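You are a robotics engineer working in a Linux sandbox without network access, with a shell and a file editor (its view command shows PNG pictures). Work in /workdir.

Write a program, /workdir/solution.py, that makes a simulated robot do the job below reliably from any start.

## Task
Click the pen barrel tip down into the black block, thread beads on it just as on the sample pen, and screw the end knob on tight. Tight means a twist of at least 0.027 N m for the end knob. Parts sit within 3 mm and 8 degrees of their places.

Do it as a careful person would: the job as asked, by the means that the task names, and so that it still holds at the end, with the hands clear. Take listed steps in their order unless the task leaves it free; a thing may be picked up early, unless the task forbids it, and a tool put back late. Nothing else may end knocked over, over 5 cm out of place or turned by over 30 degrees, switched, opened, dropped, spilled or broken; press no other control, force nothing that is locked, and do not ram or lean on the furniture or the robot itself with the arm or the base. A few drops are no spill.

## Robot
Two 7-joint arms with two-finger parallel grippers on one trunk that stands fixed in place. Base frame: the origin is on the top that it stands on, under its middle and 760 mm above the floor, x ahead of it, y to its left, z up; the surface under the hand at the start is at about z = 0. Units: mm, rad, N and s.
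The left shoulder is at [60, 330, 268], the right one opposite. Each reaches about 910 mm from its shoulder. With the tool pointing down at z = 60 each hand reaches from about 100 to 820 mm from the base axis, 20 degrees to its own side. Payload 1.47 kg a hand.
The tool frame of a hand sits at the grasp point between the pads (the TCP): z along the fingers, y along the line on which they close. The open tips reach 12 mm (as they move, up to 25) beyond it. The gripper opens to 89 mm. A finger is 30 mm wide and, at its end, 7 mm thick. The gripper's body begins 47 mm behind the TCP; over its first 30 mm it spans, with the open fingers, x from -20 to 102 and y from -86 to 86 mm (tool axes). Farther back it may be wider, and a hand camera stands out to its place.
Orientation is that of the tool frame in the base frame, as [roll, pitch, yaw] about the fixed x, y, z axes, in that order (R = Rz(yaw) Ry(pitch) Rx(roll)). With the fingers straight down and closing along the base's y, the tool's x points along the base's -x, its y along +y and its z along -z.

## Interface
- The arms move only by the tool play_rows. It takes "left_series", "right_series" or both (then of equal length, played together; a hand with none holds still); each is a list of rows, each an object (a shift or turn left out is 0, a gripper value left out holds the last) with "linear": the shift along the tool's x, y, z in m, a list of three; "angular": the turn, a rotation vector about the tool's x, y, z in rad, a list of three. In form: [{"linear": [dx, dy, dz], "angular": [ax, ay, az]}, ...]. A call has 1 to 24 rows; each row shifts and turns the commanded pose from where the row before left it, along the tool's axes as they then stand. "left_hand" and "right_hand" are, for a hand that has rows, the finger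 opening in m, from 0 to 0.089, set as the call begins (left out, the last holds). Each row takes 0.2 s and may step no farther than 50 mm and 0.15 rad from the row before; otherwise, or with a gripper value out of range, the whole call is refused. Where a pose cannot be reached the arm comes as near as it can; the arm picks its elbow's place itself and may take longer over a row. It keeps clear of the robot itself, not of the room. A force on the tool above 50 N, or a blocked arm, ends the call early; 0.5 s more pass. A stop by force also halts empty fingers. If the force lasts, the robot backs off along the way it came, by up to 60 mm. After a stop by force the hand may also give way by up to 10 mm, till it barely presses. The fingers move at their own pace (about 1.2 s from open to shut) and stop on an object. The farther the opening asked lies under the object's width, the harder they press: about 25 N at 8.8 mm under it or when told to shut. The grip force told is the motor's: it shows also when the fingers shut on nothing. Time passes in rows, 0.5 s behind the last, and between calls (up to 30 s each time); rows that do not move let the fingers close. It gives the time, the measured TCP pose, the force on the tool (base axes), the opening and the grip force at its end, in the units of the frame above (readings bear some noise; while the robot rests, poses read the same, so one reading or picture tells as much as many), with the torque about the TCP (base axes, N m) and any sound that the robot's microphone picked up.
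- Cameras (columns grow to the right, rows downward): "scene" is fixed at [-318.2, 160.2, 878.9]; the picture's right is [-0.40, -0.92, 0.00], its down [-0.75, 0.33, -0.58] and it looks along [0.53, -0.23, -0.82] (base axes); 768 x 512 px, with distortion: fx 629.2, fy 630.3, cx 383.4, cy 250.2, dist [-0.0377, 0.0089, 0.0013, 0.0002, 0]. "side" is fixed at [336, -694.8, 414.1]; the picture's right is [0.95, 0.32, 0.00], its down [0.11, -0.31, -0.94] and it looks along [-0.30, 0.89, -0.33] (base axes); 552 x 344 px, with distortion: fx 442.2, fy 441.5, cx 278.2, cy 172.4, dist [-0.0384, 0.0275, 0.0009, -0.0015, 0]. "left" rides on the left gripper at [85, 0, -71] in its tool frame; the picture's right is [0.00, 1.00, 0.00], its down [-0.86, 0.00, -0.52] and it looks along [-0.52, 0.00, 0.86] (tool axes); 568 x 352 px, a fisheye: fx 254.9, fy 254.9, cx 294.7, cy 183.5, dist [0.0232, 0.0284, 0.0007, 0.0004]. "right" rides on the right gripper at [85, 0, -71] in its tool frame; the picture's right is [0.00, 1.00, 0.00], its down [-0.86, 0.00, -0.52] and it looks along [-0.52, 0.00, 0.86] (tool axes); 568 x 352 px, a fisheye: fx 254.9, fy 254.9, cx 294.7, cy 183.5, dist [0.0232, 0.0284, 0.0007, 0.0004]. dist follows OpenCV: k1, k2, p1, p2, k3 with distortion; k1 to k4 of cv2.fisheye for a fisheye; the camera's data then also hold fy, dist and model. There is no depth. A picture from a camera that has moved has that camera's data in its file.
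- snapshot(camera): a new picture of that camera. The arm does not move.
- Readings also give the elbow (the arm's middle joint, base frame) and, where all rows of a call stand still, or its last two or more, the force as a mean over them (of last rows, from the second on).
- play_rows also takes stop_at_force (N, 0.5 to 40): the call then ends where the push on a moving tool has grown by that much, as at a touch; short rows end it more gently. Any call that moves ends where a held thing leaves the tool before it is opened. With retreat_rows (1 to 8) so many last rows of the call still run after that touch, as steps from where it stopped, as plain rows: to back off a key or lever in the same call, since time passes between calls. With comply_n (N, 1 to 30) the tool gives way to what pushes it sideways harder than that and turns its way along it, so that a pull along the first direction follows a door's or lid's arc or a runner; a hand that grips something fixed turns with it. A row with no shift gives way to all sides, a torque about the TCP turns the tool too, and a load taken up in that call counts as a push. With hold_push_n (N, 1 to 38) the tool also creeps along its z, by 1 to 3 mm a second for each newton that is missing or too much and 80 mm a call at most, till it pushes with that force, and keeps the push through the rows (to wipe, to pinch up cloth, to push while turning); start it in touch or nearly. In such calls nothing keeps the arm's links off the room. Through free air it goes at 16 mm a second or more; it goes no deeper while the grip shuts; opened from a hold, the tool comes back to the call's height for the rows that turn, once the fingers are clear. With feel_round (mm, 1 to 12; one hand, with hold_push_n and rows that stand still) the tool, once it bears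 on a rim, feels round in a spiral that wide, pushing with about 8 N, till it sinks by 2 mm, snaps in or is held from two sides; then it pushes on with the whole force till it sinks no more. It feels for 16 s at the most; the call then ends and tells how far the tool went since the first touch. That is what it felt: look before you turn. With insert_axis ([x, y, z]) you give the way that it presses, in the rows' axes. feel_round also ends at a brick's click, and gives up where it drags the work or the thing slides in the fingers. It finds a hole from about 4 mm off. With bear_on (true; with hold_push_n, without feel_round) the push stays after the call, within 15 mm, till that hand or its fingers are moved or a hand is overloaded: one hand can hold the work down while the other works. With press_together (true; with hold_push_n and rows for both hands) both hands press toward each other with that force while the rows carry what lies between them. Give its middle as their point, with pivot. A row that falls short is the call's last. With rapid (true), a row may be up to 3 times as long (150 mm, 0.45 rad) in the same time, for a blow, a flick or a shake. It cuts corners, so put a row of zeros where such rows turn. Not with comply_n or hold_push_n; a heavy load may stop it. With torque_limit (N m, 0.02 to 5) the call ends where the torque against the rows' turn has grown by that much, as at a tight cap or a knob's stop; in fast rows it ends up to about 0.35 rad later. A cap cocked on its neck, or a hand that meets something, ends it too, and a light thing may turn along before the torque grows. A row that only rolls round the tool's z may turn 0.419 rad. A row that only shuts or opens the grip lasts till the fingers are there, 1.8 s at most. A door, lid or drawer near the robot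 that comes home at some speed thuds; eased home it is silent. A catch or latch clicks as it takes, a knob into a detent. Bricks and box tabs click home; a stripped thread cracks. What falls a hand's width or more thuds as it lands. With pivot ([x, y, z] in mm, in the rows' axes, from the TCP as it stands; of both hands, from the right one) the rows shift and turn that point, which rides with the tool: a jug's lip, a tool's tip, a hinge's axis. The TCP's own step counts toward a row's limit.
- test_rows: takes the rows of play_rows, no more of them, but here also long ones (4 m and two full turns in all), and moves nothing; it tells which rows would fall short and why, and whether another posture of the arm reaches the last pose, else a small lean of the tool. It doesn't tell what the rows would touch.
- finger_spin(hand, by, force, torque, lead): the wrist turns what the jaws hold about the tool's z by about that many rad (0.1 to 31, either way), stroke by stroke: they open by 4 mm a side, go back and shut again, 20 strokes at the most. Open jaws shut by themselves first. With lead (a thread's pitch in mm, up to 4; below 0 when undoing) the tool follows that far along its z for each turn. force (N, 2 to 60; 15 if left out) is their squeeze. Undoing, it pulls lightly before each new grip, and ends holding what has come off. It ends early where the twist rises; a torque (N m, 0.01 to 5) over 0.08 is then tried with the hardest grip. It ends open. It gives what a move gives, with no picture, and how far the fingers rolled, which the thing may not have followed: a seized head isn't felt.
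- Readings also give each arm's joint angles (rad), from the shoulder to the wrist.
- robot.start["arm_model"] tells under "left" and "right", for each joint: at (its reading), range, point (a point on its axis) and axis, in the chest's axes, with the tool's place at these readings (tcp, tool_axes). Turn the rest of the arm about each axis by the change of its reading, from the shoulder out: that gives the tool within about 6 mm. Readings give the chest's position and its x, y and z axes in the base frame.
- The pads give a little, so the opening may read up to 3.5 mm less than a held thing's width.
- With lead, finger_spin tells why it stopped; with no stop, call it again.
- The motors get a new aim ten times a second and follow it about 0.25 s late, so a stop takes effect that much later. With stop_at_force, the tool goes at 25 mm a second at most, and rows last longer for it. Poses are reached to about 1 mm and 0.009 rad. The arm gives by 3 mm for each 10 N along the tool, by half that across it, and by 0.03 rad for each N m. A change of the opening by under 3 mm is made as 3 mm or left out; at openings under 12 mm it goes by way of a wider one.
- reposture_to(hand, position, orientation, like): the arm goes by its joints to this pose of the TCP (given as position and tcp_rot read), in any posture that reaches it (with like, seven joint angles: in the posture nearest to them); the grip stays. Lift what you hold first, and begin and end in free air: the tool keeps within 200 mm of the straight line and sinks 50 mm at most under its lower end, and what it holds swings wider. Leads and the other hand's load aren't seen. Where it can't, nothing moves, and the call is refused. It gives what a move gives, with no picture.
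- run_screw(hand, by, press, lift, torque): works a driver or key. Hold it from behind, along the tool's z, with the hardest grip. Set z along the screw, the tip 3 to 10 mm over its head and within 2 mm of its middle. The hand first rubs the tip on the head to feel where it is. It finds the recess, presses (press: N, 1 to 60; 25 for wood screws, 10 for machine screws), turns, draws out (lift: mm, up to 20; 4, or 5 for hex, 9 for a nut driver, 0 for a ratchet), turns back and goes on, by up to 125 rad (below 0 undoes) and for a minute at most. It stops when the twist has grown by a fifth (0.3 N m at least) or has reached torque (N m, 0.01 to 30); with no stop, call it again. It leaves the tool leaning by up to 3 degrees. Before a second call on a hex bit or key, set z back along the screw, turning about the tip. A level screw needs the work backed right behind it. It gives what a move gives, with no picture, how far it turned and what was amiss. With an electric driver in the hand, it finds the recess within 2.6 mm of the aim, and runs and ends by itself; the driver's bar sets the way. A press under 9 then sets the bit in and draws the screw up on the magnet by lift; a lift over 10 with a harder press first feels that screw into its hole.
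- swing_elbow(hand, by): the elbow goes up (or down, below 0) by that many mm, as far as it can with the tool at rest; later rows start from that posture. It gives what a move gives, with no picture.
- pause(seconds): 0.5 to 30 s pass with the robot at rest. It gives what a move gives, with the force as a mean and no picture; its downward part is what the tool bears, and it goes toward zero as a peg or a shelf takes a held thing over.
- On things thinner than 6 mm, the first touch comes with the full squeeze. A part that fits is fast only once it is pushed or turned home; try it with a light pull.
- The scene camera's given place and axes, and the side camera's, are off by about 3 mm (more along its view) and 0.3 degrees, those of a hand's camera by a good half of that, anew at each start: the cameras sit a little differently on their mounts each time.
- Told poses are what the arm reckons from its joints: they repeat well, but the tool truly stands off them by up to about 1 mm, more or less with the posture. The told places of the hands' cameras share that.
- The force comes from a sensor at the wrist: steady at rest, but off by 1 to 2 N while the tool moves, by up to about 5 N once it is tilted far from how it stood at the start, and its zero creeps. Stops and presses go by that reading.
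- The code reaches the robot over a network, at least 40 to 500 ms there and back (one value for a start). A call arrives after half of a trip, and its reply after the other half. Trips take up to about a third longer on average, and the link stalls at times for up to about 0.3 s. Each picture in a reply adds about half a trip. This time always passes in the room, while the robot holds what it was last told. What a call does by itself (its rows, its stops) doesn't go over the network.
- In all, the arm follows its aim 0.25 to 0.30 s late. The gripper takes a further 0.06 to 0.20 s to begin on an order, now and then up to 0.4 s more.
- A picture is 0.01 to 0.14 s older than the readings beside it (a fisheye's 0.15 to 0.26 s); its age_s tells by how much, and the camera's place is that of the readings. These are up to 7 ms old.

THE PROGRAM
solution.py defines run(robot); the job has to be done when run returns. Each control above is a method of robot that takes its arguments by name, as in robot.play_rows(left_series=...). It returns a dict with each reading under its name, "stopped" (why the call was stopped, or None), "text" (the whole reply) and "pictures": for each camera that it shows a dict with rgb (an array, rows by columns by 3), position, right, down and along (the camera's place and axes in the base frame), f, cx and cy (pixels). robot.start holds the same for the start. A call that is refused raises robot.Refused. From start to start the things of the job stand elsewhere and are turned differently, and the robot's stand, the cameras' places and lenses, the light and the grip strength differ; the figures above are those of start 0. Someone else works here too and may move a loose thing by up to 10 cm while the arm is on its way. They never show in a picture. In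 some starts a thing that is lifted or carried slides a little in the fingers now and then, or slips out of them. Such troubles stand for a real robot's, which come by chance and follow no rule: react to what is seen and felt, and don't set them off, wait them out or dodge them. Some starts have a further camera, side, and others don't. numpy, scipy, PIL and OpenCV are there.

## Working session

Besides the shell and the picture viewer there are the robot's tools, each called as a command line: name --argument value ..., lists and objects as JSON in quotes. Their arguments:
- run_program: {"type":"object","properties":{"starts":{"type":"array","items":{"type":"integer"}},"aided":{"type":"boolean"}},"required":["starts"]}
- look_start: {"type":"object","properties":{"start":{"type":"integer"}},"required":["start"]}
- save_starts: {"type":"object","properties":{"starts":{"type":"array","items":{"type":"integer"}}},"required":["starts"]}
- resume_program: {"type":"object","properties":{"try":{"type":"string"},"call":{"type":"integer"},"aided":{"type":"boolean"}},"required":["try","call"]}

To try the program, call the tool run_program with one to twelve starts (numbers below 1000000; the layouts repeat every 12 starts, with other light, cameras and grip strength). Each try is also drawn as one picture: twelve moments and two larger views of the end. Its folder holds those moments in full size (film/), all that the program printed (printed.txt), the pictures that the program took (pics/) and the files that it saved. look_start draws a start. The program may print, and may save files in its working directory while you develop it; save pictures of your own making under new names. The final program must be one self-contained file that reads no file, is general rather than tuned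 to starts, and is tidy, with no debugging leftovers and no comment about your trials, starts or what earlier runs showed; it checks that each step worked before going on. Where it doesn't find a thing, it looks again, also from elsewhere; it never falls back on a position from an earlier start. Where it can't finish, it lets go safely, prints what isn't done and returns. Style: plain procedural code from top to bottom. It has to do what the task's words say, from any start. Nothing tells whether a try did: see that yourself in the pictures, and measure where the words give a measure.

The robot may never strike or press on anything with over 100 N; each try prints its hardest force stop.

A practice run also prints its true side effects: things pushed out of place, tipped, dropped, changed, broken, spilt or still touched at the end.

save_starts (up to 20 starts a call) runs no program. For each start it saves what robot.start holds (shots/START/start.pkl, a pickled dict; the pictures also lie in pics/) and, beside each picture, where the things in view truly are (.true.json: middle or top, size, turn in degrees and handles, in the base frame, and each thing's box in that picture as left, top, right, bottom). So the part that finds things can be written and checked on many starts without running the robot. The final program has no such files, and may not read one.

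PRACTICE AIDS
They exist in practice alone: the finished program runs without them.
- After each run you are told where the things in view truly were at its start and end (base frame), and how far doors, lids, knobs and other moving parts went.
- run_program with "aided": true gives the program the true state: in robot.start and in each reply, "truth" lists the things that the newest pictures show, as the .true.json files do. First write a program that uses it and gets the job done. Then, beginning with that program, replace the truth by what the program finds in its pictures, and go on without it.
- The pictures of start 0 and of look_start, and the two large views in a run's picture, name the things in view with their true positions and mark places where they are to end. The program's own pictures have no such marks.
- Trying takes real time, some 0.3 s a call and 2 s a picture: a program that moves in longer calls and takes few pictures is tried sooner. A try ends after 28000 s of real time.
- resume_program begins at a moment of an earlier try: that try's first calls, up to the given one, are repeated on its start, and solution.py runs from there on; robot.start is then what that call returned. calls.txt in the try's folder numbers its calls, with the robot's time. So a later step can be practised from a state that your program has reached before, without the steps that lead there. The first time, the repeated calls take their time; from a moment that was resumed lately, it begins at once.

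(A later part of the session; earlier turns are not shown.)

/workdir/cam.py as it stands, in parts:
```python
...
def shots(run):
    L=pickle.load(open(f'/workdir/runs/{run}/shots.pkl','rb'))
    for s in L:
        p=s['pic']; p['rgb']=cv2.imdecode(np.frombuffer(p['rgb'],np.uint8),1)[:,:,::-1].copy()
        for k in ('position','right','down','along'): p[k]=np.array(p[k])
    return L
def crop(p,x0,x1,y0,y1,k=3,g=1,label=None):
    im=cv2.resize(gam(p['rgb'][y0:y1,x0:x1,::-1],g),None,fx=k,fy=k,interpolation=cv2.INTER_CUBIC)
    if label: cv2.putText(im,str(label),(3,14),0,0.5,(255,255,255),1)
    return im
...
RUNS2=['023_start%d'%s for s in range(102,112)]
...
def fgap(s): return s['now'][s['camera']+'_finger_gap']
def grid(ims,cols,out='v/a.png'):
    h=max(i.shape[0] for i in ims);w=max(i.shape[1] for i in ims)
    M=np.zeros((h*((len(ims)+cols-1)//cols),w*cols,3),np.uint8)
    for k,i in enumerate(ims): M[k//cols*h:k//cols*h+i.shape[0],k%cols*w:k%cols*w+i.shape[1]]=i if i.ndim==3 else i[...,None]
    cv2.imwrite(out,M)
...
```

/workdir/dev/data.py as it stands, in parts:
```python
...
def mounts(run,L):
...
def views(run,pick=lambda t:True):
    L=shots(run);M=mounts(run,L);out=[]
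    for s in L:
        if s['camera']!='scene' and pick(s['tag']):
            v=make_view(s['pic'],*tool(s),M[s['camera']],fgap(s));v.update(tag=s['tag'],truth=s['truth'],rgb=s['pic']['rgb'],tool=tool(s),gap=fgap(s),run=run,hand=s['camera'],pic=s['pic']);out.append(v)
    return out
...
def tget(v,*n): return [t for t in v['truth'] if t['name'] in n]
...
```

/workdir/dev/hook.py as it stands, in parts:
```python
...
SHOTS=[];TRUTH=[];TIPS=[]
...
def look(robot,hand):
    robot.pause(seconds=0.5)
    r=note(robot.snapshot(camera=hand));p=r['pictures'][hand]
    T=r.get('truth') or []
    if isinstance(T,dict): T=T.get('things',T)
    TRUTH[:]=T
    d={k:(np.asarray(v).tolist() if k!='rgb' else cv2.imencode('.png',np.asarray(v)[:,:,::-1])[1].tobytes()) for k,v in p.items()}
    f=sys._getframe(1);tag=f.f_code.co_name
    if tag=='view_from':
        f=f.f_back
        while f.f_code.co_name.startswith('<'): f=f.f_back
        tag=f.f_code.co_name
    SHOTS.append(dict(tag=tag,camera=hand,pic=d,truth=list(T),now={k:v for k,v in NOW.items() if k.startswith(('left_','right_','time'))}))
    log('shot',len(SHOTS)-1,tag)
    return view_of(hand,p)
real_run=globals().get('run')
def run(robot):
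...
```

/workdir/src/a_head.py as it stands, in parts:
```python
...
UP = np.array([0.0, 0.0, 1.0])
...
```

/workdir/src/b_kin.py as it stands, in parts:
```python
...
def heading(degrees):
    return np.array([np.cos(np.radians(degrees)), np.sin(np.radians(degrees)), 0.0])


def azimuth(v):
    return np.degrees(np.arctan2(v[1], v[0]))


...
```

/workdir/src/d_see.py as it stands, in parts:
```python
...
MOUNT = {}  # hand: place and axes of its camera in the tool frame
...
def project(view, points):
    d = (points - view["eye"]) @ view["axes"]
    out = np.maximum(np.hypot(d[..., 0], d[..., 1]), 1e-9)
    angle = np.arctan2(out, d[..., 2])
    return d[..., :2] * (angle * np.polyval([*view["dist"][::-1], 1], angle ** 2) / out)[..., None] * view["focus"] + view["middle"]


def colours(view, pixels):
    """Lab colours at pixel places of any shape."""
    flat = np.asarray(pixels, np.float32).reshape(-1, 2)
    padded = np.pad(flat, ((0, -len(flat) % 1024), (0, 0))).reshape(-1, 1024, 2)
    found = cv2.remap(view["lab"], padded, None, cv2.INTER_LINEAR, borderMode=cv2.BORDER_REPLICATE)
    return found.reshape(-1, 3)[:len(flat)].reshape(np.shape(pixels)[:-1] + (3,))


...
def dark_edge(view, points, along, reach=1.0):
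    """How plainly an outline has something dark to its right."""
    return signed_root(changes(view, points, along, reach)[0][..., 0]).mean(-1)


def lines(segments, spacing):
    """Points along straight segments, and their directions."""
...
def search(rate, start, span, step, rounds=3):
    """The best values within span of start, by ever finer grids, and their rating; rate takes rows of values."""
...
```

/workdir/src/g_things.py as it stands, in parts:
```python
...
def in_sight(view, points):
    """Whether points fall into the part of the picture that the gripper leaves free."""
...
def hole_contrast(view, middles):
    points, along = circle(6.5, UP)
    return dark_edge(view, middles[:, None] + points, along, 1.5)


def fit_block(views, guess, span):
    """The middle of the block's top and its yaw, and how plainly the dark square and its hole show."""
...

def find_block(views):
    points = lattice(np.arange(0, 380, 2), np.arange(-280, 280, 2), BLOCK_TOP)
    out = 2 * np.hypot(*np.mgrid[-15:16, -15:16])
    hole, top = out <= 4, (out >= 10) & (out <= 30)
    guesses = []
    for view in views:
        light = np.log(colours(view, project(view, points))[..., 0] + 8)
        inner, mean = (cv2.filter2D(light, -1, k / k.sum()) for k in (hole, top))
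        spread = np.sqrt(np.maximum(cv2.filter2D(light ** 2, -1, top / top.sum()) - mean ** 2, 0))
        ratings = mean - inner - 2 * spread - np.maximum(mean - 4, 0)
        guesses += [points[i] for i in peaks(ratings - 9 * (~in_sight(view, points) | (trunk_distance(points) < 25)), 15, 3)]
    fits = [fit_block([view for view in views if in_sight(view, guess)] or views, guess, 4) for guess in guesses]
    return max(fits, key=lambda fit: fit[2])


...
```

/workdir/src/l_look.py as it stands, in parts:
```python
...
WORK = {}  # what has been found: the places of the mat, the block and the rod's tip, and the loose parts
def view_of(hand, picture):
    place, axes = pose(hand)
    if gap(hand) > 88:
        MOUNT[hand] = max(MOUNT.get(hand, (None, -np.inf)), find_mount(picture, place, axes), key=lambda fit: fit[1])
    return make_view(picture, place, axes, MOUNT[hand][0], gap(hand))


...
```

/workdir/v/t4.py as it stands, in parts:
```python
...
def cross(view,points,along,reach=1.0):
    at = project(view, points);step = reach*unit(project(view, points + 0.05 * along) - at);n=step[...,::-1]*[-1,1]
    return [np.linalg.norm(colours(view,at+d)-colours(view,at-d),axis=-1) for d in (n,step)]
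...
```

run_program --starts '[132,134]' --aided true

```text
start 132: the program ran to its end; ended at 194 s after 147 calls; force stops 0; side effects: bp barrel is still touched; picture: runs/026_start132/film.png
truly, at the start (base frame, mm): steel pen block middle [164.0, 2.0, 24.0], turned -104.0 degrees; round bead middle [79.0, 159.0, 12.0], turned -94.0 degrees; spacer bead middle [42.0, 246.0, 9.0], turned -94.0 degrees; round bead middle [125.0, 198.0, 12.0], turned -94.0 degrees; spacer bead middle [33.0, 121.0, 9.0], turned -94.0 degrees; round bead middle [85.0, 243.0, 12.0], turned -94.0 degrees; spacer bead middle [122.0, 156.0, 9.0], turned -94.0 degrees; round bead middle [39.0, 204.0, 12.0], turned -94.0 degrees; spacer bead middle [76.0, 117.0, 9.0], turned -94.0 degrees; round bead middle [118.0, 114.0, 12.0], turned -94.0 degrees; pen barrel middle [93.0, -114.0, 20.0], turned -144.0 degrees; end knob middle [82.0, 201.0, 13.0], turned -94.0 degrees; rubber stamp middle [480.0, 550.0, 39.0], turned -80.0 degrees; beaded pen middle [481.0, 70.0, 13.0], turned -108.0 degrees; gem painting kit middle [417.0, 11.0, 10.0], turned -90.0 degrees; order card middle [270.0, 610.0, 0.0], turned -86.0 degrees
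truly, at the end (base frame, mm): steel pen block middle [163.0, 7.0, 24.0], turned -141.0 degrees; round bead middle [79.0, 159.0, 12.0], turned -94.0 degrees; spacer bead middle [42.0, 246.0, 9.0], turned -94.0 degrees; round bead middle [125.0, 198.0, 12.0], turned -94.0 degrees; spacer bead middle [33.0, 121.0, 9.0], turned -94.0 degrees; round bead middle [85.0, 243.0, 12.0], turned -94.0 degrees; spacer bead middle [122.0, 156.0, 9.0], turned -94.0 degrees; round bead middle [39.0, 204.0, 12.0], turned -94.0 degrees; spacer bead middle [76.0, 117.0, 9.0], turned -94.0 degrees; round bead middle [118.0, 114.0, 12.0], turned -94.0 degrees; pen barrel middle [182.0, 199.0, 280.0], turned -115.0 degrees; end knob middle [82.0, 201.0, 13.0], turned -94.0 degrees; sample pen middle [202.0, 140.0, 100.0], turned -90.0 degrees; sample stand middle [203.0, 140.0, 24.0], turned -90.0 degrees; bead board middle [80.0, 180.0, 3.0], turned -94.0 degrees; toy brick box middle [359.0, 248.0, 15.0], turned -170.0 degrees
truly, parts that move: flamingo pencil pouch flap turns from 0 (shut) to 40 (open) degrees: -0 at the start, -0 to -0 on the way, -0 at the end; mesh zip pouch flap turns from 0 (shut) to 40 (open) degrees: -0 at the start, -0 to -0 on the way, -0 at the end; flamingo pencil pouch zip slider slides from 0 (shut) to 209 (open) mm: 0 at the start, 0 to 0 on the way, 0 at the end

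start 134: the program ran to its end; ended at 157 s after 99 calls; force stops 0; side effects: bp barrel is still touched; picture: runs/026_start134/film.png
truly, at the start (base frame, mm): steel pen block middle [90.0, -77.0, 24.0], turned -90.0 degrees; round bead middle [22.0, 130.0, 12.0], turned -95.0 degrees; spacer bead middle [-13.0, 218.0, 9.0], turned -95.0 degrees; round bead middle [69.0, 168.0, 12.0], turned -95.0 degrees; spacer bead middle [-24.0, 92.0, 9.0], turned -95.0 degrees; round bead middle [30.0, 214.0, 12.0], turned -95.0 degrees; spacer bead middle [65.0, 126.0, 9.0], turned -95.0 degrees; round bead middle [-17.0, 176.0, 12.0], turned -95.0 degrees; spacer bead middle [19.0, 88.0, 9.0], turned -95.0 degrees; round bead middle [61.0, 84.0, 12.0], turned -95.0 degrees; pen barrel middle [79.0, -187.0, 20.0], turned -160.0 degrees; end knob middle [26.0, 172.0, 13.0], turned -95.0 degrees; beaded pen middle [431.0, 20.0, 13.0], turned -108.0 degrees; rainbow slider bag middle [500.0, 0.0, 7.0], turned -90.0 degrees; blossom lanyard middle [484.0, 65.0, 6.0], turned -90.0 degrees; mesh gift bag middle [449.0, -7.0, 1.0], turned -90.0 degrees
truly, at the end (base frame, mm): steel pen block middle [90.0, -77.0, 24.0], turned -90.0 degrees; round bead middle [22.0, 130.0, 12.0], turned -95.0 degrees; spacer bead middle [-13.0, 218.0, 9.0], turned -95.0 degrees; round bead middle [69.0, 168.0, 12.0], turned -95.0 degrees; spacer bead middle [-24.0, 92.0, 9.0], turned -95.0 degrees; round bead middle [30.0, 214.0, 12.0], turned -95.0 degrees; spacer bead middle [65.0, 126.0, 9.0], turned -95.0 degrees; round bead middle [-17.0, 176.0, 12.0], turned -95.0 degrees; spacer bead middle [19.0, 88.0, 9.0], turned -95.0 degrees; round bead middle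 [61.0, 84.0, 12.0], turned -95.0 degrees; pen barrel middle [-41.0, 156.0, 284.0], turned -17.0 degrees; end knob middle [26.0, 172.0, 13.0], turned -95.0 degrees; sample pen middle [152.0, 90.0, 100.0], turned -90.0 degrees; bead board middle [24.0, 151.0, 3.0], turned -95.0 degrees; filled resin mould middle [455.0, -500.0, 7.0], turned -90.0 degrees; sample stand middle [153.0, 90.0, 24.0], turned -90.0 degrees
truly, parts that move: badge press lever turns from -80 (shut) to 6 (open) degrees: -80 at the start, -80 to -80 on the way, -80 at the end; flamingo pencil pouch flap turns from 0 (shut) to 40 (open) degrees: -0 at the start, -0 to -0 on the way, -0 at the end; flamingo pencil pouch zip slider slides from 0 (shut) to 209 (open) mm: 0 at the start, 0 to 0 on the way, 0 at the end
```

```bash
cd /workdir; for s in 132 134; do grep -v ' shot \| go [a-z]* score' runs/026_start$s/log.txt | cut -c1-200; done
```

```text
  22.9 layout [201.5 140.    0. ] 2.98 [166.    1.5  48. ] -13.75 5.54 [ 81.   179.5    6.    86.25] 3.70
  36.5 sample r76,-32,7 s76,18,71 r78,45,67 s79,5,21 r68,7,19 s80,5,16 r78,47,17 s77,21,72 r72,43,-28 k82,3,10
  63.9 mat [ 80.   180.5    6.    85.62] 3.98
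  63.9   want round [ 78.34 159.73  11.5 ] misfit 0.57 ratings [2.41 1.64 1.93] [ 82. -41.   2.] TRUE round [79.0, 159.0, 12.0] off [-0.7  0.7 -0.5] tilt 0
  63.9   want spacer [ 75.11 117.95   8.75] misfit 0.48 ratings [1.66 2.65 1.58] [81. 13. 65.] TRUE space [76.0, 117.0, 9.0] off [-0.9  0.9 -0.2] tilt 0
  63.9   want round [124.34 198.39  11.5 ] misfit 0.39 ratings [3.16 2.14 2.57] [85. 43. 71.] TRUE round [125.0, 198.0, 12.0] off [-0.7  0.4 -0.5] tilt 0
  63.9   want spacer [ 32.34 121.28   8.75] misfit 0.72 ratings [1.74 2.38 1.45] [86.  2.  9.] TRUE space [33.0, 121.0, 9.0] off [-0.7  0.3 -0.2] tilt 0
  63.9   want round [ 84.77 243.5   11.5 ] misfit 0.43 ratings [2.02 1.27 1.7 ] [68.  4. 12.] TRUE round [85.0, 243.0, 12.0] off [-0.2  0.5 -0.5] tilt 0
  63.9   want spacer [121.2  156.5    8.75] misfit 0.73 ratings [1.25 2.   1.08] [86.  0.  4.] TRUE space [122.0, 156.0, 9.0] off [-0.8  0.5 -0.2] tilt 0
  63.9   want round [ 38.59 204.91  11.5 ] misfit 0.59 ratings [2.86 1.94 2.22] [86. 43. 10.] TRUE round [39.0, 204.0, 12.0] off [-0.4  0.9 -0.5] tilt 0
  63.9   want spacer [ 41.88 246.89   8.75] misfit 0.97 ratings [1.98 3.05 1.64] [83. 12. 57.] TRUE space [42.0, 246.0, 9.0] off [-0.1  0.9 -0.2] tilt 0
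  63.9   want round [118.   114.62  11.5 ] misfit 0.88 ratings [2.42 1.64 2.13] [ 75.  51. -44.] TRUE round [118.0, 114.0, 12.0] off [ 0.   0.6 -0.5] tilt 0
  63.9   want knob [ 81.91 201.84  12.5 ] misfit 0.41 ratings [0.91 0.81 1.29] [83.  3. 13.] TRUE end k [82.0, 201.0, 13.0] off [-0.1  0.8 -0.5] tilt 0
  63.9 barrel [  72.52 -128.69   19.5    35.47] 3.64
  63.9 barrel choices [(15, 'left', 15), (10, 'left', 25), (-5, 'left', 35), (15, 'left', 5), (15, 'right', 15), (11, 'right', 25), (-5, 'right', 35), (-10, 'right', 5)]
  82.8 barrel near [  72.77 -128.69   19.5    34.97] 4.63 TRUE pen b [93.0, -114.0, 20.0] off [ 0.3 -0.4 -0.5] tilt 90
  93.8 barrel held True 12.80
  99.8 block [100.  169.5  48. ] -45.00 5.24 TRUE steel [164.0, 2.0, 24.0] off [-64.  167.5  24. ] tilt 0
 104.5 block [ 98.   218.25  48.  ] 36.88 3.13 TRUE steel [164.0, 2.0, 24.0] off [-66.  216.2  24. ] tilt 0
 110.0 block [163.    2.5  48. ] -15.00 6.57 TRUE steel [164.0, 2.0, 24.0] off [-1.   0.5 24. ] tilt 0
 121.4 hole [ 0.12 -1.  ] 4.92 gap 11.20
 134.5 jam 24.64 [ 1.7  0.  10.2]
 134.5 feed False 24.64 [1.9 0.7 9.1]
 137.8 jam 24.64 [0.  1.3 9.3]
 137.8 feed False 24.64 [1.9 2.3 7.6]
 142.7 jam 22.94 [ 1.4  0.5 13.4]
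 142.7 feed False 22.94 [ 1.3  1.7 16.1]
 146.8 jam 24.74 [0.8 4.1 9.9]
 146.8 feed False 24.74 [ 1.5  6.5 12.1]
 151.3 jam 24.34 [2.2 0.6 8.9]
 151.3 feed False 24.34 [0.4 2.2 8.7]
 159.8 block [367.75 153.75  48.  ] 19.38 5.96 TRUE steel [163.0, 7.0, 24.0] off [204.8 146.8  24. ] tilt 0
 164.5 block [375.5 159.5  48. ] -10.00 5.53 TRUE steel [163.0, 7.0, 24.0] off [212.5 152.5  24. ] tilt 0
 170.6 block [378.    -8.75  48.  ] -45.00 3.42 TRUE steel [163.0, 7.0, 24.0] off [215.  -15.8  24. ] tilt 0
 175.5 block [376.5  -15.25  48.  ] -26.25 5.13 TRUE steel [163.0, 7.0, 24.0] off [213.5 -22.2  24. ] tilt 0
 182.1 block [376.75 -34.25  48.  ] -20.62 3.66 TRUE steel [163.0, 7.0, 24.0] off [213.8 -41.2  24. ] tilt 0
 186.9 block [144.25 192.5   48.  ] -5.62 5.75 TRUE steel [163.0, 7.0, 24.0] off [-18.8 185.5  24. ] tilt 0
 194.3 block [161.    11.25  48.  ] 38.75 6.06 TRUE steel [163.0, 7.0, 24.0] off [-2.   4.2 24. ] tilt 0
Not done: the block is not to be seen
  25.8 layout [152.5  90.    0. ] 3.51 [ 94.75 -76.5   48.  ] -5.62 4.13 [ 23.5 152.    6.   85. ] 4.13
  41.2 sample r77,-31,10 s77,19,72 r79,46,67 s80,6,23 r68,8,24 s80,6,18 r79,47,21 s77,20,71 r73,40,-23 k82,3,10
  67.5 mat [ 23.5 151.    6.   85. ] 4.21
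  67.5   want round [ 21.5  130.23  11.5 ] misfit 0.67 ratings [2.62 1.6  1.93] [ 84. -42.   3.] TRUE round [22.0, 130.0, 12.0] off [-0.5  0.2 -0.5] tilt 0
  67.5   want spacer [17.84 88.34  8.75] misfit 0.50 ratings [1.75 2.89 1.63] [81. 13. 65.] TRUE space [19.0, 88.0, 9.0] off [-1.2  0.3 -0.2] tilt 0
  67.5   want round [ 68.07 168.11  11.5 ] misfit 0.44 ratings [3.32 2.17 2.66] [85. 44. 74.] TRUE round [69.0, 168.0, 12.0] off [-0.9  0.1 -0.5] tilt 0
  67.5   want spacer [-24.83  92.13   8.75] misfit 0.70 ratings [1.73 2.3  1.34] [85.  2. 11.] TRUE space [-24.0, 92.0, 9.0] off [-0.8  0.1 -0.2] tilt 0
  67.5   want round [ 29.17 213.66  11.5 ] misfit 0.65 ratings [2.4  1.47 2.03] [71.  4. 12.] TRUE round [30.0, 214.0, 12.0] off [-0.8 -0.3 -0.5] tilt 0
  67.5   want spacer [ 64.5  126.45   8.75] misfit 0.41 ratings [1.16 1.77 0.95] [83.  2. 12.] TRUE space [65.0, 126.0, 9.0] off [-0.5  0.5 -0.2] tilt 0
  67.5   want round [-17.6  175.78  11.5 ] misfit 0.69 ratings [2.89 1.84 2.28] [88. 43. 11.] TRUE round [-17.0, 176.0, 12.0] off [-0.6 -0.2 -0.5] tilt 0
  67.5   want spacer [-13.62 217.61   8.75] misfit 0.83 ratings [2.11 3.07 1.72] [84. 12. 59.] TRUE space [-13.0, 218.0, 9.0] off [-0.6 -0.4 -0.2] tilt 0
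  67.5   want round [60.5  84.48 11.5 ] misfit 1.48 ratings [2.96 1.92 2.43] [ 79.  55. -48.] TRUE round [61.0, 84.0, 12.0] off [-0.5  0.5 -0.5] tilt 0
  67.5   want knob [ 25.75 172.    12.5 ] misfit 0.55 ratings [0.84 0.87 1.25] [84.  3. 14.] TRUE end k [26.0, 172.0, 13.0] off [-0.3  0.  -0.5] tilt 0
  67.5 barrel [  54.56 -195.1    19.5    19.76] 3.99
  67.5 barrel choices [(15, 'left', 15), (15, 'left', 25), (11, 'left', 35), (15, 'left', 5), (-74, 'right', 15), (-19, 'right', 25), (-3, 'right', 35), (-136, 'right', 5)]
  87.3 barrel near [  54.56 -195.1    19.5    19.51] 5.18 TRUE pen b [79.0, -187.0, 20.0] off [-0.9  0.3 -0.5] tilt 90
  99.6 barrel held True 12.90
 106.5 block [ 89.  -76.5  48. ] 0.62 5.71 TRUE steel [90.0, -77.0, 24.0] off [-1.   0.5 24. ] tilt 0
 112.5 block [ -1.25 144.5   48.  ] -46.88 4.45 TRUE steel [90.0, -77.0, 24.0] off [-91.2 221.5  24. ] tilt 0
 123.0 block [47.5 90.  48. ] -16.25 3.64 TRUE steel [90.0, -77.0, 24.0] off [-42.5 167.   24. ] tilt 0
 128.7 block [ 89.25 -77.    48.  ] 0.62 6.54 TRUE steel [90.0, -77.0, 24.0] off [-0.8  0.  24. ] tilt 0
 140.5 block [ -2.5  132.25  48.  ] -46.25 4.01 TRUE steel [90.0, -77.0, 24.0] off [-92.5 209.2  24. ] tilt 0
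 146.5 block [ -2.25 144.    48.  ] -45.62 4.22 TRUE steel [90.0, -77.0, 24.0] off [-92.2 221.   24. ] tilt 0
 156.7 block [15.75 97.5  48.  ] -20.62 4.83 TRUE steel [90.0, -77.0, 24.0] off [-74.2 174.5  24. ] tilt 0
Not done: the block is not to be seen
```

```bash
cd /workdir; cat > v/t.py <<'E'
exec(open('/workdir/dev/data.py').read())
V=views('026_start132',lambda t:t in('pick_up_barrel','locate_block','stand_barrel'))
for v in V:
    p,A=v['tool'];b=tget(v,'pen barrel')
    print(v['tag'],v['gap'],b and ((np.array(b[0]['centre'])-p)@A,b[0]['yaw'],b[0]['tilt']),azimuth(A[:,0]))
grid([crop(v['pic'],170,420,0,352,1.6,0.8,v['tag']) for v in V[1:7]],6)
E
python3 v/t.py; sed -n '52,75p' runs/026_start132/calls.txt | tr '\n' ';'
```

```text
52 78.7 s reposture_to;53 79.9 s pause;54 80.1 s snapshot;55 82.8 s play_rows;56 84.0 s pause;57 84.2 s snapshot;58 85.9 s play_rows;59 86.9 s play_rows;60 90.3 s play_rows;61 91.8 s play_rows;62 93.8 s play_rows;63 95.3 s reposture_to;64 96.9 s play_rows;65 98.1 s pause;66 98.3 s snapshot;67 99.8 s play_rows;68 101.0 s reposture_to;69 102.0 s play_rows;70 103.2 s pause;71 103.4 s snapshot;72 104.5 s play_rows;73 105.7 s reposture_to;74 107.1 s play_rows;75 108.3 s pause;Traceback (most recent call last):
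  File "/workdir/v/t.py", line 2, in <module>
    V=views('026_start132',lambda t:t in('pick_up_barrel','locate_block','stand_barrel'))
  File "<string>", line 18, in views
KeyError: 'left'
```

```bash
cd /workdir; python3 - <<'E'
s=open('dev/hook.py').read()
s=s.replace("    return view_of(hand,p)\n","    v=view_of(hand,p);SHOTS[-1]['mount']=MOUNT[hand][0];SHOTS[-1]['work']={k:WORK[k] for k in ('tip','mat','block') if k in WORK}\n    return v\n")
open('dev/hook.py','w').write(s)
s=open('dev/data.py').read()
s=s.replace("L=shots(run);M=mounts(run,L);out=[]","L=shots(run);M=mounts(run,L) if 'mount' not in L[0] else {};out=[]")
s=s.replace("M[s['camera']],fgap(s));v.update(","s.get('mount') or M.get(s['camera']) or M['right'],fgap(s));v.update(work=s.get('work'),now=s['now'],")
open('dev/data.py','w').write(s)
E
python3 v/t.py
```

```text
pick_up_barrel 25.3 (array([ 85.3 ,  -0.79, 243.66]), -144.0, 90) 35.40879173908487
pick_up_barrel 25.3 (array([42.87,  0.75, 77.17]), -144.0, 90) 35.40879173908487
locate_block 12.8 (array([25.73, -0.39, 12.56]), 30.0, 62) 29.90839690582897
locate_block 11.2 (array([25.57,  0.21, 14.07]), 92.0, 62) 36.89848200642502
locate_block 11.2 (array([25.81, -0.29, 13.85]), 99.0, 62) 44.00315866604723
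stand_barrel 11.2 (array([26.47,  0.84, 12.65]), -161.0, 0) 165.18373233621634
locate_block 11.2 (array([24.92,  0.2 , 14.83]), 174.0, 63) 120.20654541844671
locate_block 11.2 (array([25.92,  0.67, 15.12]), -179.0, 63) 127.08203896001659
locate_block 11.2 (array([25.26,  1.22, 15.58]), -142.0, 63) 164.0378167459547
locate_block 11.2 (array([25.93,  0.34, 15.02]), -136.0, 63) 171.02790184655072
locate_block 11.2 (array([24.7 , -0.13, 14.53]), -99.0, 63) -152.12029460723355
locate_block 11.2 (array([25.45, -0.15, 14.81]), -92.0, 63) -145.18750528615058
locate_block 11.2 (array([25.16, -0.8 , 16.23]), -115.0, 64) -168.39229598894894
```

View /workdir/v/a.png

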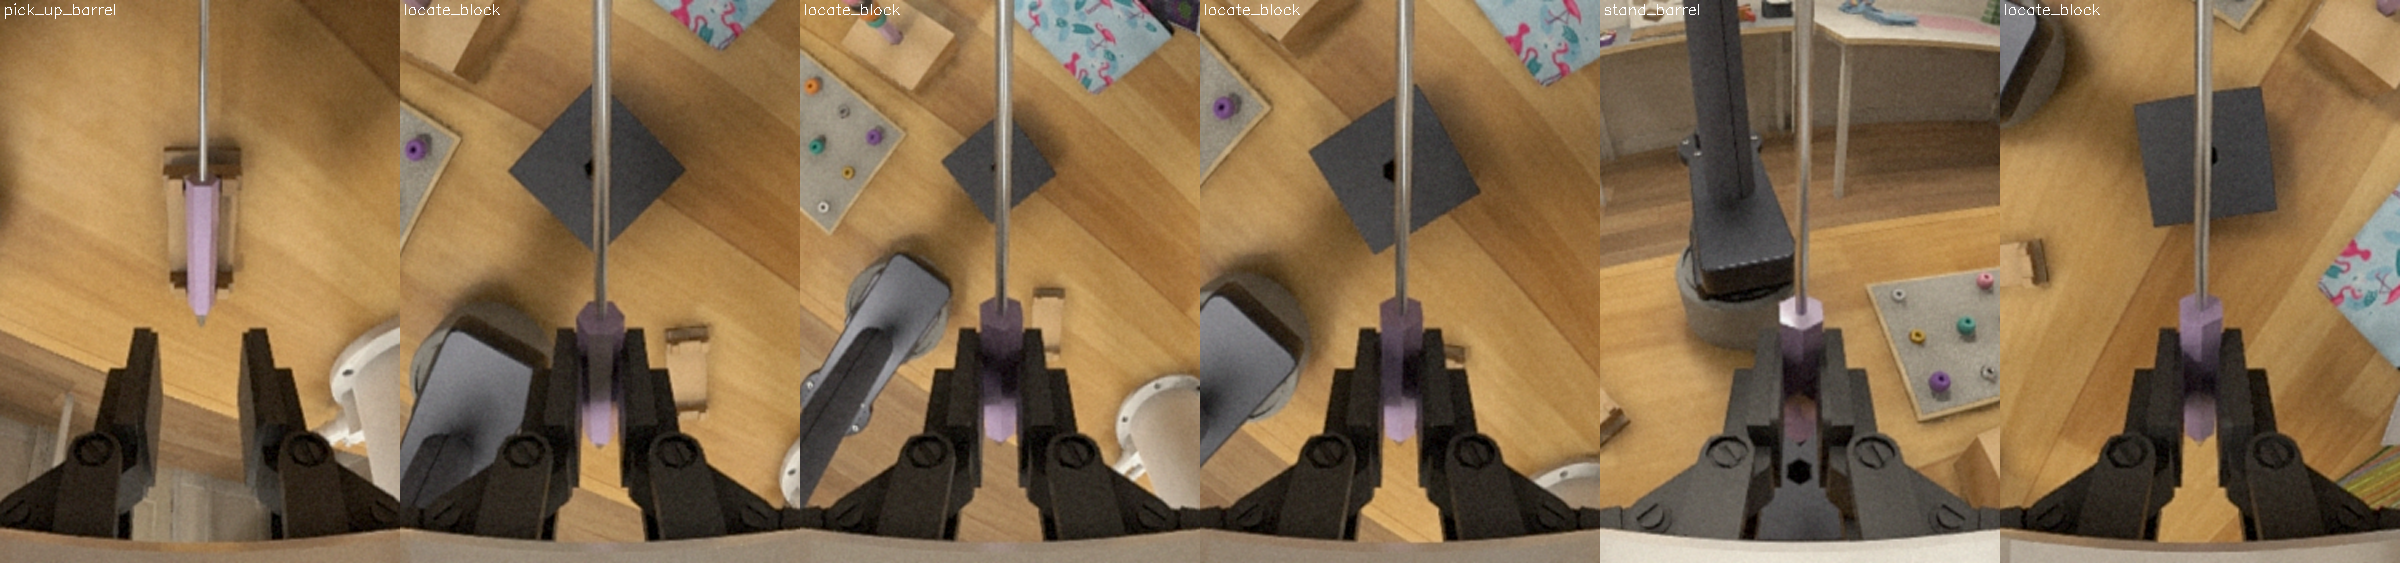

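```bash
cd /workdir; grep -l snap runs/0{0,1}*/printed.txt runs/0{0,1}*/log.txt 2>/dev/null | head -20; for f in $(grep -l snap runs/00*/printed.txt | tail -2); do echo $f; grep -B14 -A2 -m1 snap $f | cut -c1-170; done; grep -A4 '^barrel grip' runs/023_start107/log.txt | cut -c1-220
```

```text
runs/006_start0/printed.txt
runs/007_start0/printed.txt
runs/008_start0/printed.txt
runs/009_start0/printed.txt
runs/010_start0/printed.txt
runs/010_start1/printed.txt
runs/019_start2/printed.txt
runs/019_start3/printed.txt
runs/019_start4/printed.txt
runs/019_start5/printed.txt
runs/019_start7/printed.txt
runs/019_start8/printed.txt
runs/008_start0/printed.txt
None
 left [  76.3 -126.5   36.8] F [0.3, 0.0, 0.2] M [0.01, 0.04, -0.01] gap 12.9 24.7 t 30.2  []
   TRUE pen barrel [([93.0, -114.0, 20.0], -87.0, 90)]
None
 left [  76.8 -125.6  277.1] F [0.2, -0.2, -0.2] M [0.02, 0.03, 0.0] gap 12.6 25.1 t 33.1  []
   TRUE pen barrel [([93.0, -113.0, 260.0], -90.0, 90)]
(np.float64(22.25308127504122), np.int64(0), array([ 0.53,  0.02,  0.05,  2.15,  0.91,  1.95, -2.4 ]))
None
 left [181.2   6.5 313.2] F [-0.4, 0.1, 0.3] M [0.06, -0.07, 0.02] gap 12.6 25.1 t 41.5  []
   TRUE pen barrel [([165.0, 2.0, 334.0], -164.0, 1)]
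   TRUE steel pen block [([164.0, 2.0, 24.0], -104.0, 0)]
   TRUE pen barrel [([164.0, 2.0, 164.0], -165.0, 0)]
 left [180.5   6.4 118.1] F [0.1, -0.1, 0.5] M [0.07, -0.07, -0.01] gap 12.6 24.6 t 50.0  []
   TRUE pen barrel [([164.0, 2.0, 139.0], -165.0, 1)]
in left [180.    7.   74.6] F [0.0, -1.2, 10.7] M [-0.03, 0.08, 0.01] gap 12.6 24.7 t 65.9  [('heard', 'snap')]
   TRUE pen barrel [([164.0, 3.0, 95.0], -165.0, 0)]
[[-0.41  1.05  1.23  1.92  0.32  1.7  -2.04]
runs/009_start0/printed.txt
None
None
  travel left None score -46.5
barrel grip None 12.9 [23.91 -0.48 10.98]
  up None 12.9 [22.99  0.79 10.09] 90
  over 12.9 [24.12 -0.02 11.6 ] 0
  in left [180.5   7.2  74.9] F [-0.2, -0.8, 9.3] M [0.0, 0.04, 0.03] gap 12.9 25.2 t 94.7  [('heard', 'snap')]
   TRUE pen barrel [([164.0, 3.0, 96.0], -164.0, 1)]
None
barrel grip None 12.4 [23.78 -0.37 10.48]
  up None 12.4 [23.69  0.79 10.61] 90
  over 12.4 [23.13  0.48 10.59] 1
  in left [178.4  15.7  93.7] F [-0.5, 3.6, 30.6] M [-0.04, 0.14, 0.26] gap 12.4 27.5 t 97.0  []
  home left [178.1  15.7  89.6] F [-0.7, 3.4, 30.7] M [-0.06, 0.12, 0.26] gap 12.4 27.8 t 98.1  []
```

```bash
cd /workdir; for f in runs/006_start0/printed.txt runs/007_start0/printed.txt; do echo $f; grep -B26 -A3 -m1 snap $f | grep -v TRUE | cut -c1-130; done; grep -h '  in left\|  home\|  over' runs/023_start1*/log.txt | cut -c1-130
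```

```text
runs/006_start0/printed.txt
<class 'list'> ['spacer bead', 'satin pouch', 'rainbow slider bag', 'end knob', 'pen barrel', 'round bead', 'mesh gift bag', 'stee
None
(np.float64(25.52258580078929), np.int64(0), array([ 1.4 , -0.17,  0.03,  2.13,  0.27,  1.07,  1.94]))
None
 left [  76.2 -126.2  277.3] F [0.2, -0.2, 0.2] M [0.04, 0.01, 0.0] gap 24.8 0.0 t 10.9  []
 left [  76.  -126.1   52.4] F [0.0, 0.0, 0.1] M [0.01, -0.01, 0.0] gap 24.8 0.0 t 18.2  []
None
 left [  76.2 -125.5   37.1] F [-0.1, 0.0, 0.4] M [0.0, -0.03, 0.01] gap 24.8 0.0 t 20.5  []
 left [  76.1 -125.4   37.2] F [0.0, -0.2, 0.5] M [0.03, 0.01, -0.01] gap 12.9 25.1 t 22.9  []
 left [  76.2 -125.4   37.2] F [0.0, -0.1, 0.5] M [0.03, 0.0, -0.01] gap 12.9 24.7 t 26.5  []
None
 left [  76.8 -125.3   66.5] F [0.1, -0.2, -0.3] M [0.01, 0.01, -0.01] gap 12.9 25.0 t 27.7  []
None
 left [  76.7 -124.2  276.6] F [0.2, -0.5, 0.1] M [0.08, 0.02, -0.03] gap 12.9 24.4 t 30.4  []
az 196.0 False
(np.float64(22.25308127504122), np.int64(0), array([ 0.53,  0.02,  0.05,  2.15,  0.91,  1.95, -2.4 ]))
Traceback (most recent call last):
  File "solution.py", line 352, in run
    print(reposture(robot,'left',r[0][2]));st('left');snap(robot,'left');show('pen barrel')
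          ~~~~~~~~~^^^^^^^^^^^^^^^^^^^^^^
  File "solution.py", line 306, in reposture
    return note(robot.reposture_to(hand=hand, position=place.tolist(), like=np.asarray(q, float).tolist(),
runs/007_start0/printed.txt
 left [  76.8 -125.3  276.6] F [0.0, -0.4, -0.1] M [0.06, 0.0, -0.01] gap 12.9 25.0 t 36.4  []
az 196.0 False
(np.float64(22.25308127504122), np.int64(0), array([ 0.53,  0.02,  0.05,  2.15,  0.91,  1.95, -2.4 ]))
None
 left [181.5   6.3 313.1] F [0.0, 0.0, 0.4] M [0.07, -0.06, -0.01] gap 12.9 24.8 t 44.8  []
 left [181.2   6.7 118.2] F [-0.1, 0.1, 0.2] M [0.06, -0.05, 0.02] gap 12.9 25.6 t 52.1  []
[(np.float64(15.085602823139586), np.int64(9), array([ 0.32, -0.95,  0.45,  2.58,  0.53,  1.42,  1.84])), (np.float64(13.609808704
None
 left [181.1   6.7 118.1] F [-0.3, 0.4, 0.4] M [0.05, -0.08, 0.06] gap 12.9 25.3 t 64.0  []
0 left [180.8   6.4 114.7] F [-0.1, -0.1, 0.5] M [0.07, -0.07, -0.01] gap 12.9 24.9 t 65.2  []
1 left [181.2   6.5 112. ] F [0.1, 0.1, 0.4] M [0.06, -0.05, 0.01] gap 12.9 25.1 t 66.4  []
2 left [180.8   6.5 109. ] F [-0.3, -0.1, 0.6] M [0.08, -0.11, 0.0] gap 12.9 25.4 t 67.5  []
3 left [180.5   5.6 106.2] F [0.1, 0.1, 0.2] M [0.05, -0.03, 0.02] gap 12.9 25.0 t 68.7  []
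4 left [180.6   5.7 102.7] F [0.0, 0.0, 0.6] M [0.09, -0.1, 0.0] gap 12.9 25.3 t 69.9  []
5 left [180.9   5.7  99.7] F [-0.1, 0.1, 0.9] M [0.08, -0.14, 0.02] gap 12.9 24.8 t 71.0  []
6 left [180.7   6.   97.1] F [0.0, 2.2, 3.5] M [0.17, -0.04, 0.0] gap 12.9 25.1 t 72.2  []
7 left [180.7   6.2  94.6] F [-0.1, 1.2, 3.3] M [0.14, -0.05, -0.01] gap 12.9 25.5 t 73.3  []
8 left [180.8   6.4  91.4] F [-0.2, 0.3, 3.5] M [0.12, -0.06, -0.04] gap 12.9 24.7 t 74.5  []
9 left [180.8   6.5  89.7] F [0.0, 1.0, 7.3] M [0.12, 0.0, -0.04] gap 12.9 24.8 t 75.7  []
10 left [180.9   6.4  88.3] F [-0.1, 1.9, 12.6] M [0.15, 0.08, -0.05] gap 12.9 25.0 t 76.8  []
11 left [181.1   6.4  84.4] F [-0.2, 1.4, 8.5] M [0.09, 0.06, -0.01] gap 12.9 25.1 t 78.1  []
12 left [180.7   6.5  81.3] F [0.1, 1.4, 8.6] M [0.09, 0.04, 0.0] gap 12.9 24.7 t 79.2  []
13 left [180.9   6.4  78.6] F [0.0, 1.5, 8.5] M [0.08, 0.07, -0.01] gap 12.9 25.2 t 80.4  []
14 left [181.    6.6  75.3] F [-0.2, 1.1, 8.7] M [0.05, 0.06, 0.01] gap 12.9 24.8 t 81.7  [('heard', 'snap')]
15 left [181.1   6.8  74.1] F [-0.8, 0.4, 13.8] M [0.06, 0.13, -0.05] gap 12.9 24.7 t 82.9  [('heard', 'snap')]
16 left [181.4   6.6  73.9] F [0.0, 3.9, 23.5] M [0.15, 0.27, -0.07] gap 12.9 24.9 t 84.0  [('heard', 'snap')]
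17 left [181.8   6.6  73.6] F [-0.5, 4.0, 32.3] M [0.11, 0.45, -0.08] gap 12.9 25.3 t 85.2  [('heard', 'snap')]
  over 12.9 [22.7  -0.03 11.77] 0
  in left [123.6   2.7  76.9] F [-0.7, -0.2, 8.2] M [0.02, 0.14, 0.07] gap 12.9 28.3 t 90.6  [('heard', 'snap')]
  home left [123.3   2.3  76.1] F [2.1, 2.6, 17.7] M [0.25, 0.18, 0.03] gap 12.9 28.0 t 91.7  []
  over 12.9 [24.55  0.73 11.78] 0
  in left [182.6  13.2  74.2] F [0.4, 2.4, 7.6] M [-0.23, 0.45, 0.37] gap 12.9 25.5 t 84.5  [('heard', 'snap')]
  home left [182.8  13.   73.9] F [-0.2, 4.9, 18.5] M [-0.2, 0.62, 0.36] gap 12.9 25.2 t 85.5  []
  over 12.8 [24.06  0.97 12.61] 0
  in left [156.5   5.2  74.6] F [0.3, 0.8, 7.9] M [0.03, 0.18, -0.02] gap 12.8 21.3 t 79.8  [('heard', 'snap')]
  home left [156.8   5.1  74.2] F [0.8, 3.2, 19.7] M [0.17, 0.33, -0.11] gap 12.8 20.7 t 80.7  []
  over 12.9 [23.97  0.86 12.18] 0
  in left [184.6   2.8  75.2] F [-1.2, 0.3, 8.2] M [-0.07, 0.08, 0.08] gap 12.9 22.6 t 83.0  [('heard', 'snap')]
  home left [185.    3.1  74.6] F [-0.9, 1.8, 18.5] M [-0.04, 0.21, 0.04] gap 12.9 22.7 t 83.9  []
  over 12.7 [25.11  0.9  11.5 ] 0
  in left [160.2 -15.8  74. ] F [-0.5, -1.7, 9.0] M [-0.07, 0.03, 0.01] gap 12.7 24.8 t 105.5  [('heard', 'snap')]
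  home left [160.4 -16.   73.5] F [0.3, 2.5, 22.8] M [0.06, 0.18, -0.06] gap 12.7 24.9 t 106.8  []
  over 12.4 [23.13  0.48 10.59] 1
  in left [178.4  15.7  93.7] F [-0.5, 3.6, 30.6] M [-0.04, 0.14, 0.26] gap 12.4 27.5 t 97.0  []
  home left [178.1  15.7  89.6] F [-0.7, 3.4, 30.7] M [-0.06, 0.12, 0.26] gap 12.4 27.8 t 98.1  []
  over 12.9 [22.7   0.49 12.06] 0
  in left [180.8   6.1  76.7] F [-2.3, 1.6, 12.8] M [0.06, -0.31, 0.13] gap 12.9 28.2 t 76.2  [('heard', 'snap')]
  home left [181.2   6.   76.3] F [-2.3, 4.3, 25.3] M [0.13, -0.09, 0.06] gap 12.9 28.1 t 77.0  []
  over 12.9 [24.1   0.06 10.87] 0
  in left [117.5   8.4  75.1] F [0.7, 0.3, 10.8] M [0.07, 0.1, 0.01] gap 12.6 27.5 t 84.6  [('heard', 'snap')]
  home left [117.7   8.2  74.8] F [2.4, 1.5, 21.3] M [0.22, 0.15, -0.02] gap 12.6 27.3 t 85.5  []
  over 12.9 [24.46 -0.65 11.88] 0
  in left [105.  -86.2  75.4] F [-0.9, -0.1, 8.4] M [0.0, 0.05, 0.02] gap 12.9 25.8 t 91.1  [('heard', 'snap')]
  home left [105.2 -86.5  74.3] F [0.0, 1.1, 15.6] M [0.1, 0.09, 0.01] gap 12.9 25.8 t 92.1  []
  over 12.9 [26.18 -0.17 12.23] 0
  in left [120.2 -64.4  73.8] F [-1.9, -3.7, 8.7] M [0.15, 0.1, -0.47] gap 12.9 27.6 t 74.8  [('heard', 'snap')]
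  home left [120.4 -64.5  73.5] F [-0.8, -2.0, 18.2] M [0.26, 0.16, -0.49] gap 12.9 28.1 t 75.6  []
```

```bash
cd /workdir; python3 - <<'E'
s=open('src/g_things.py').read()
s=s.replace('''def find_block(views):''','''def hole_turn(views, top, yaw):
    """The azimuth of a corner of the block's six-sided hole."""
    def rate(turn):
        corners = [top + 7.3 * heading(turn - 60 * k) for k in range(7)]
        points, along = lines(list(zip(corners, corners[1:])), 1)
        return sum(dark_edge(view, points, along) - dark_edge(view, points, np.cross(along, UP)) ** 2 for view in views)

    return max(yaw, yaw + 90, key=rate)


def find_block(views):''')
open('src/g_things.py','w').write(s)
E
cat > v/t.py <<'E'
exec(open('/workdir/dev/data.py').read())
def hexness(view,top,turn):
    # six-fold part of the darkness round the hole's rim
    a=np.arange(0,360,5);r=np.arange(5.5,8.1,0.5)
    P=top+r[:,None,None]*np.array([heading(x) for x in a])
    L=colours(view,project(view,P))[...,0].mean(0)
    return -(L*np.exp(6j*np.radians(a-turn))).mean()
for run in RUNS2+['026_start134']:
    V=views(run,lambda t:t in('block','barup','bar30','stand_barrel'))
    out=[]
    for v in V:
        b=tget(v,'steel pen block')
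        if not b: continue
        b=b[0];c=np.r_[b['centre'][:2],48]
        if 'bar30'==v['tag']:
            o,r=search(lambda x:hole_contrast(v,c+x@np.eye(3)[:2]),[0,0],8,1);top=c+[*o,0]
        elif in_sight(v,c): top,yaw,r=fit_block([v],c,4)
        else: continue
        h=hexness(v,top,b['yaw']+90)
        out.append('%s %.2f@%.0f %s'%(v['tag'],abs(h),np.degrees(np.angle(h))/6,hole_turn([v],top,b['yaw'])-b['yaw']))
    print(run[-3:],' | '.join(out))
E
python3 v/t.py
```

```text
102 block 0.73@-1 90.0 | barup 0.19@1 90.0 | bar30 1.08@-1 90.0
103 block 1.24@3 90.0 | bar30 1.86@0 90.0
104 block 1.04@0 90.0 | bar30 1.62@0 90.0
105 block 1.04@0 90.0 | barup 0.48@-1 90.0 | bar30 1.64@0 90.0
106 block 0.92@1 90.0 | bar30 1.51@-0 90.0
107 block 0.98@-0 90.0 | bar30 1.45@-0 90.0
108 block 0.75@-1 90.0 | bar30 1.38@-0 90.0
109 block 0.80@0 90.0 | barup 0.63@-0 90.0 | bar30 1.00@-1 90.0
110 block 1.29@-1 90.0 | barup 1.01@-3 90.0 | bar30 2.05@-0 90.0
111 block 0.71@-1 90.0 | barup 0.36@-4 90.0 | bar30 0.96@-0 90.0
134 
```

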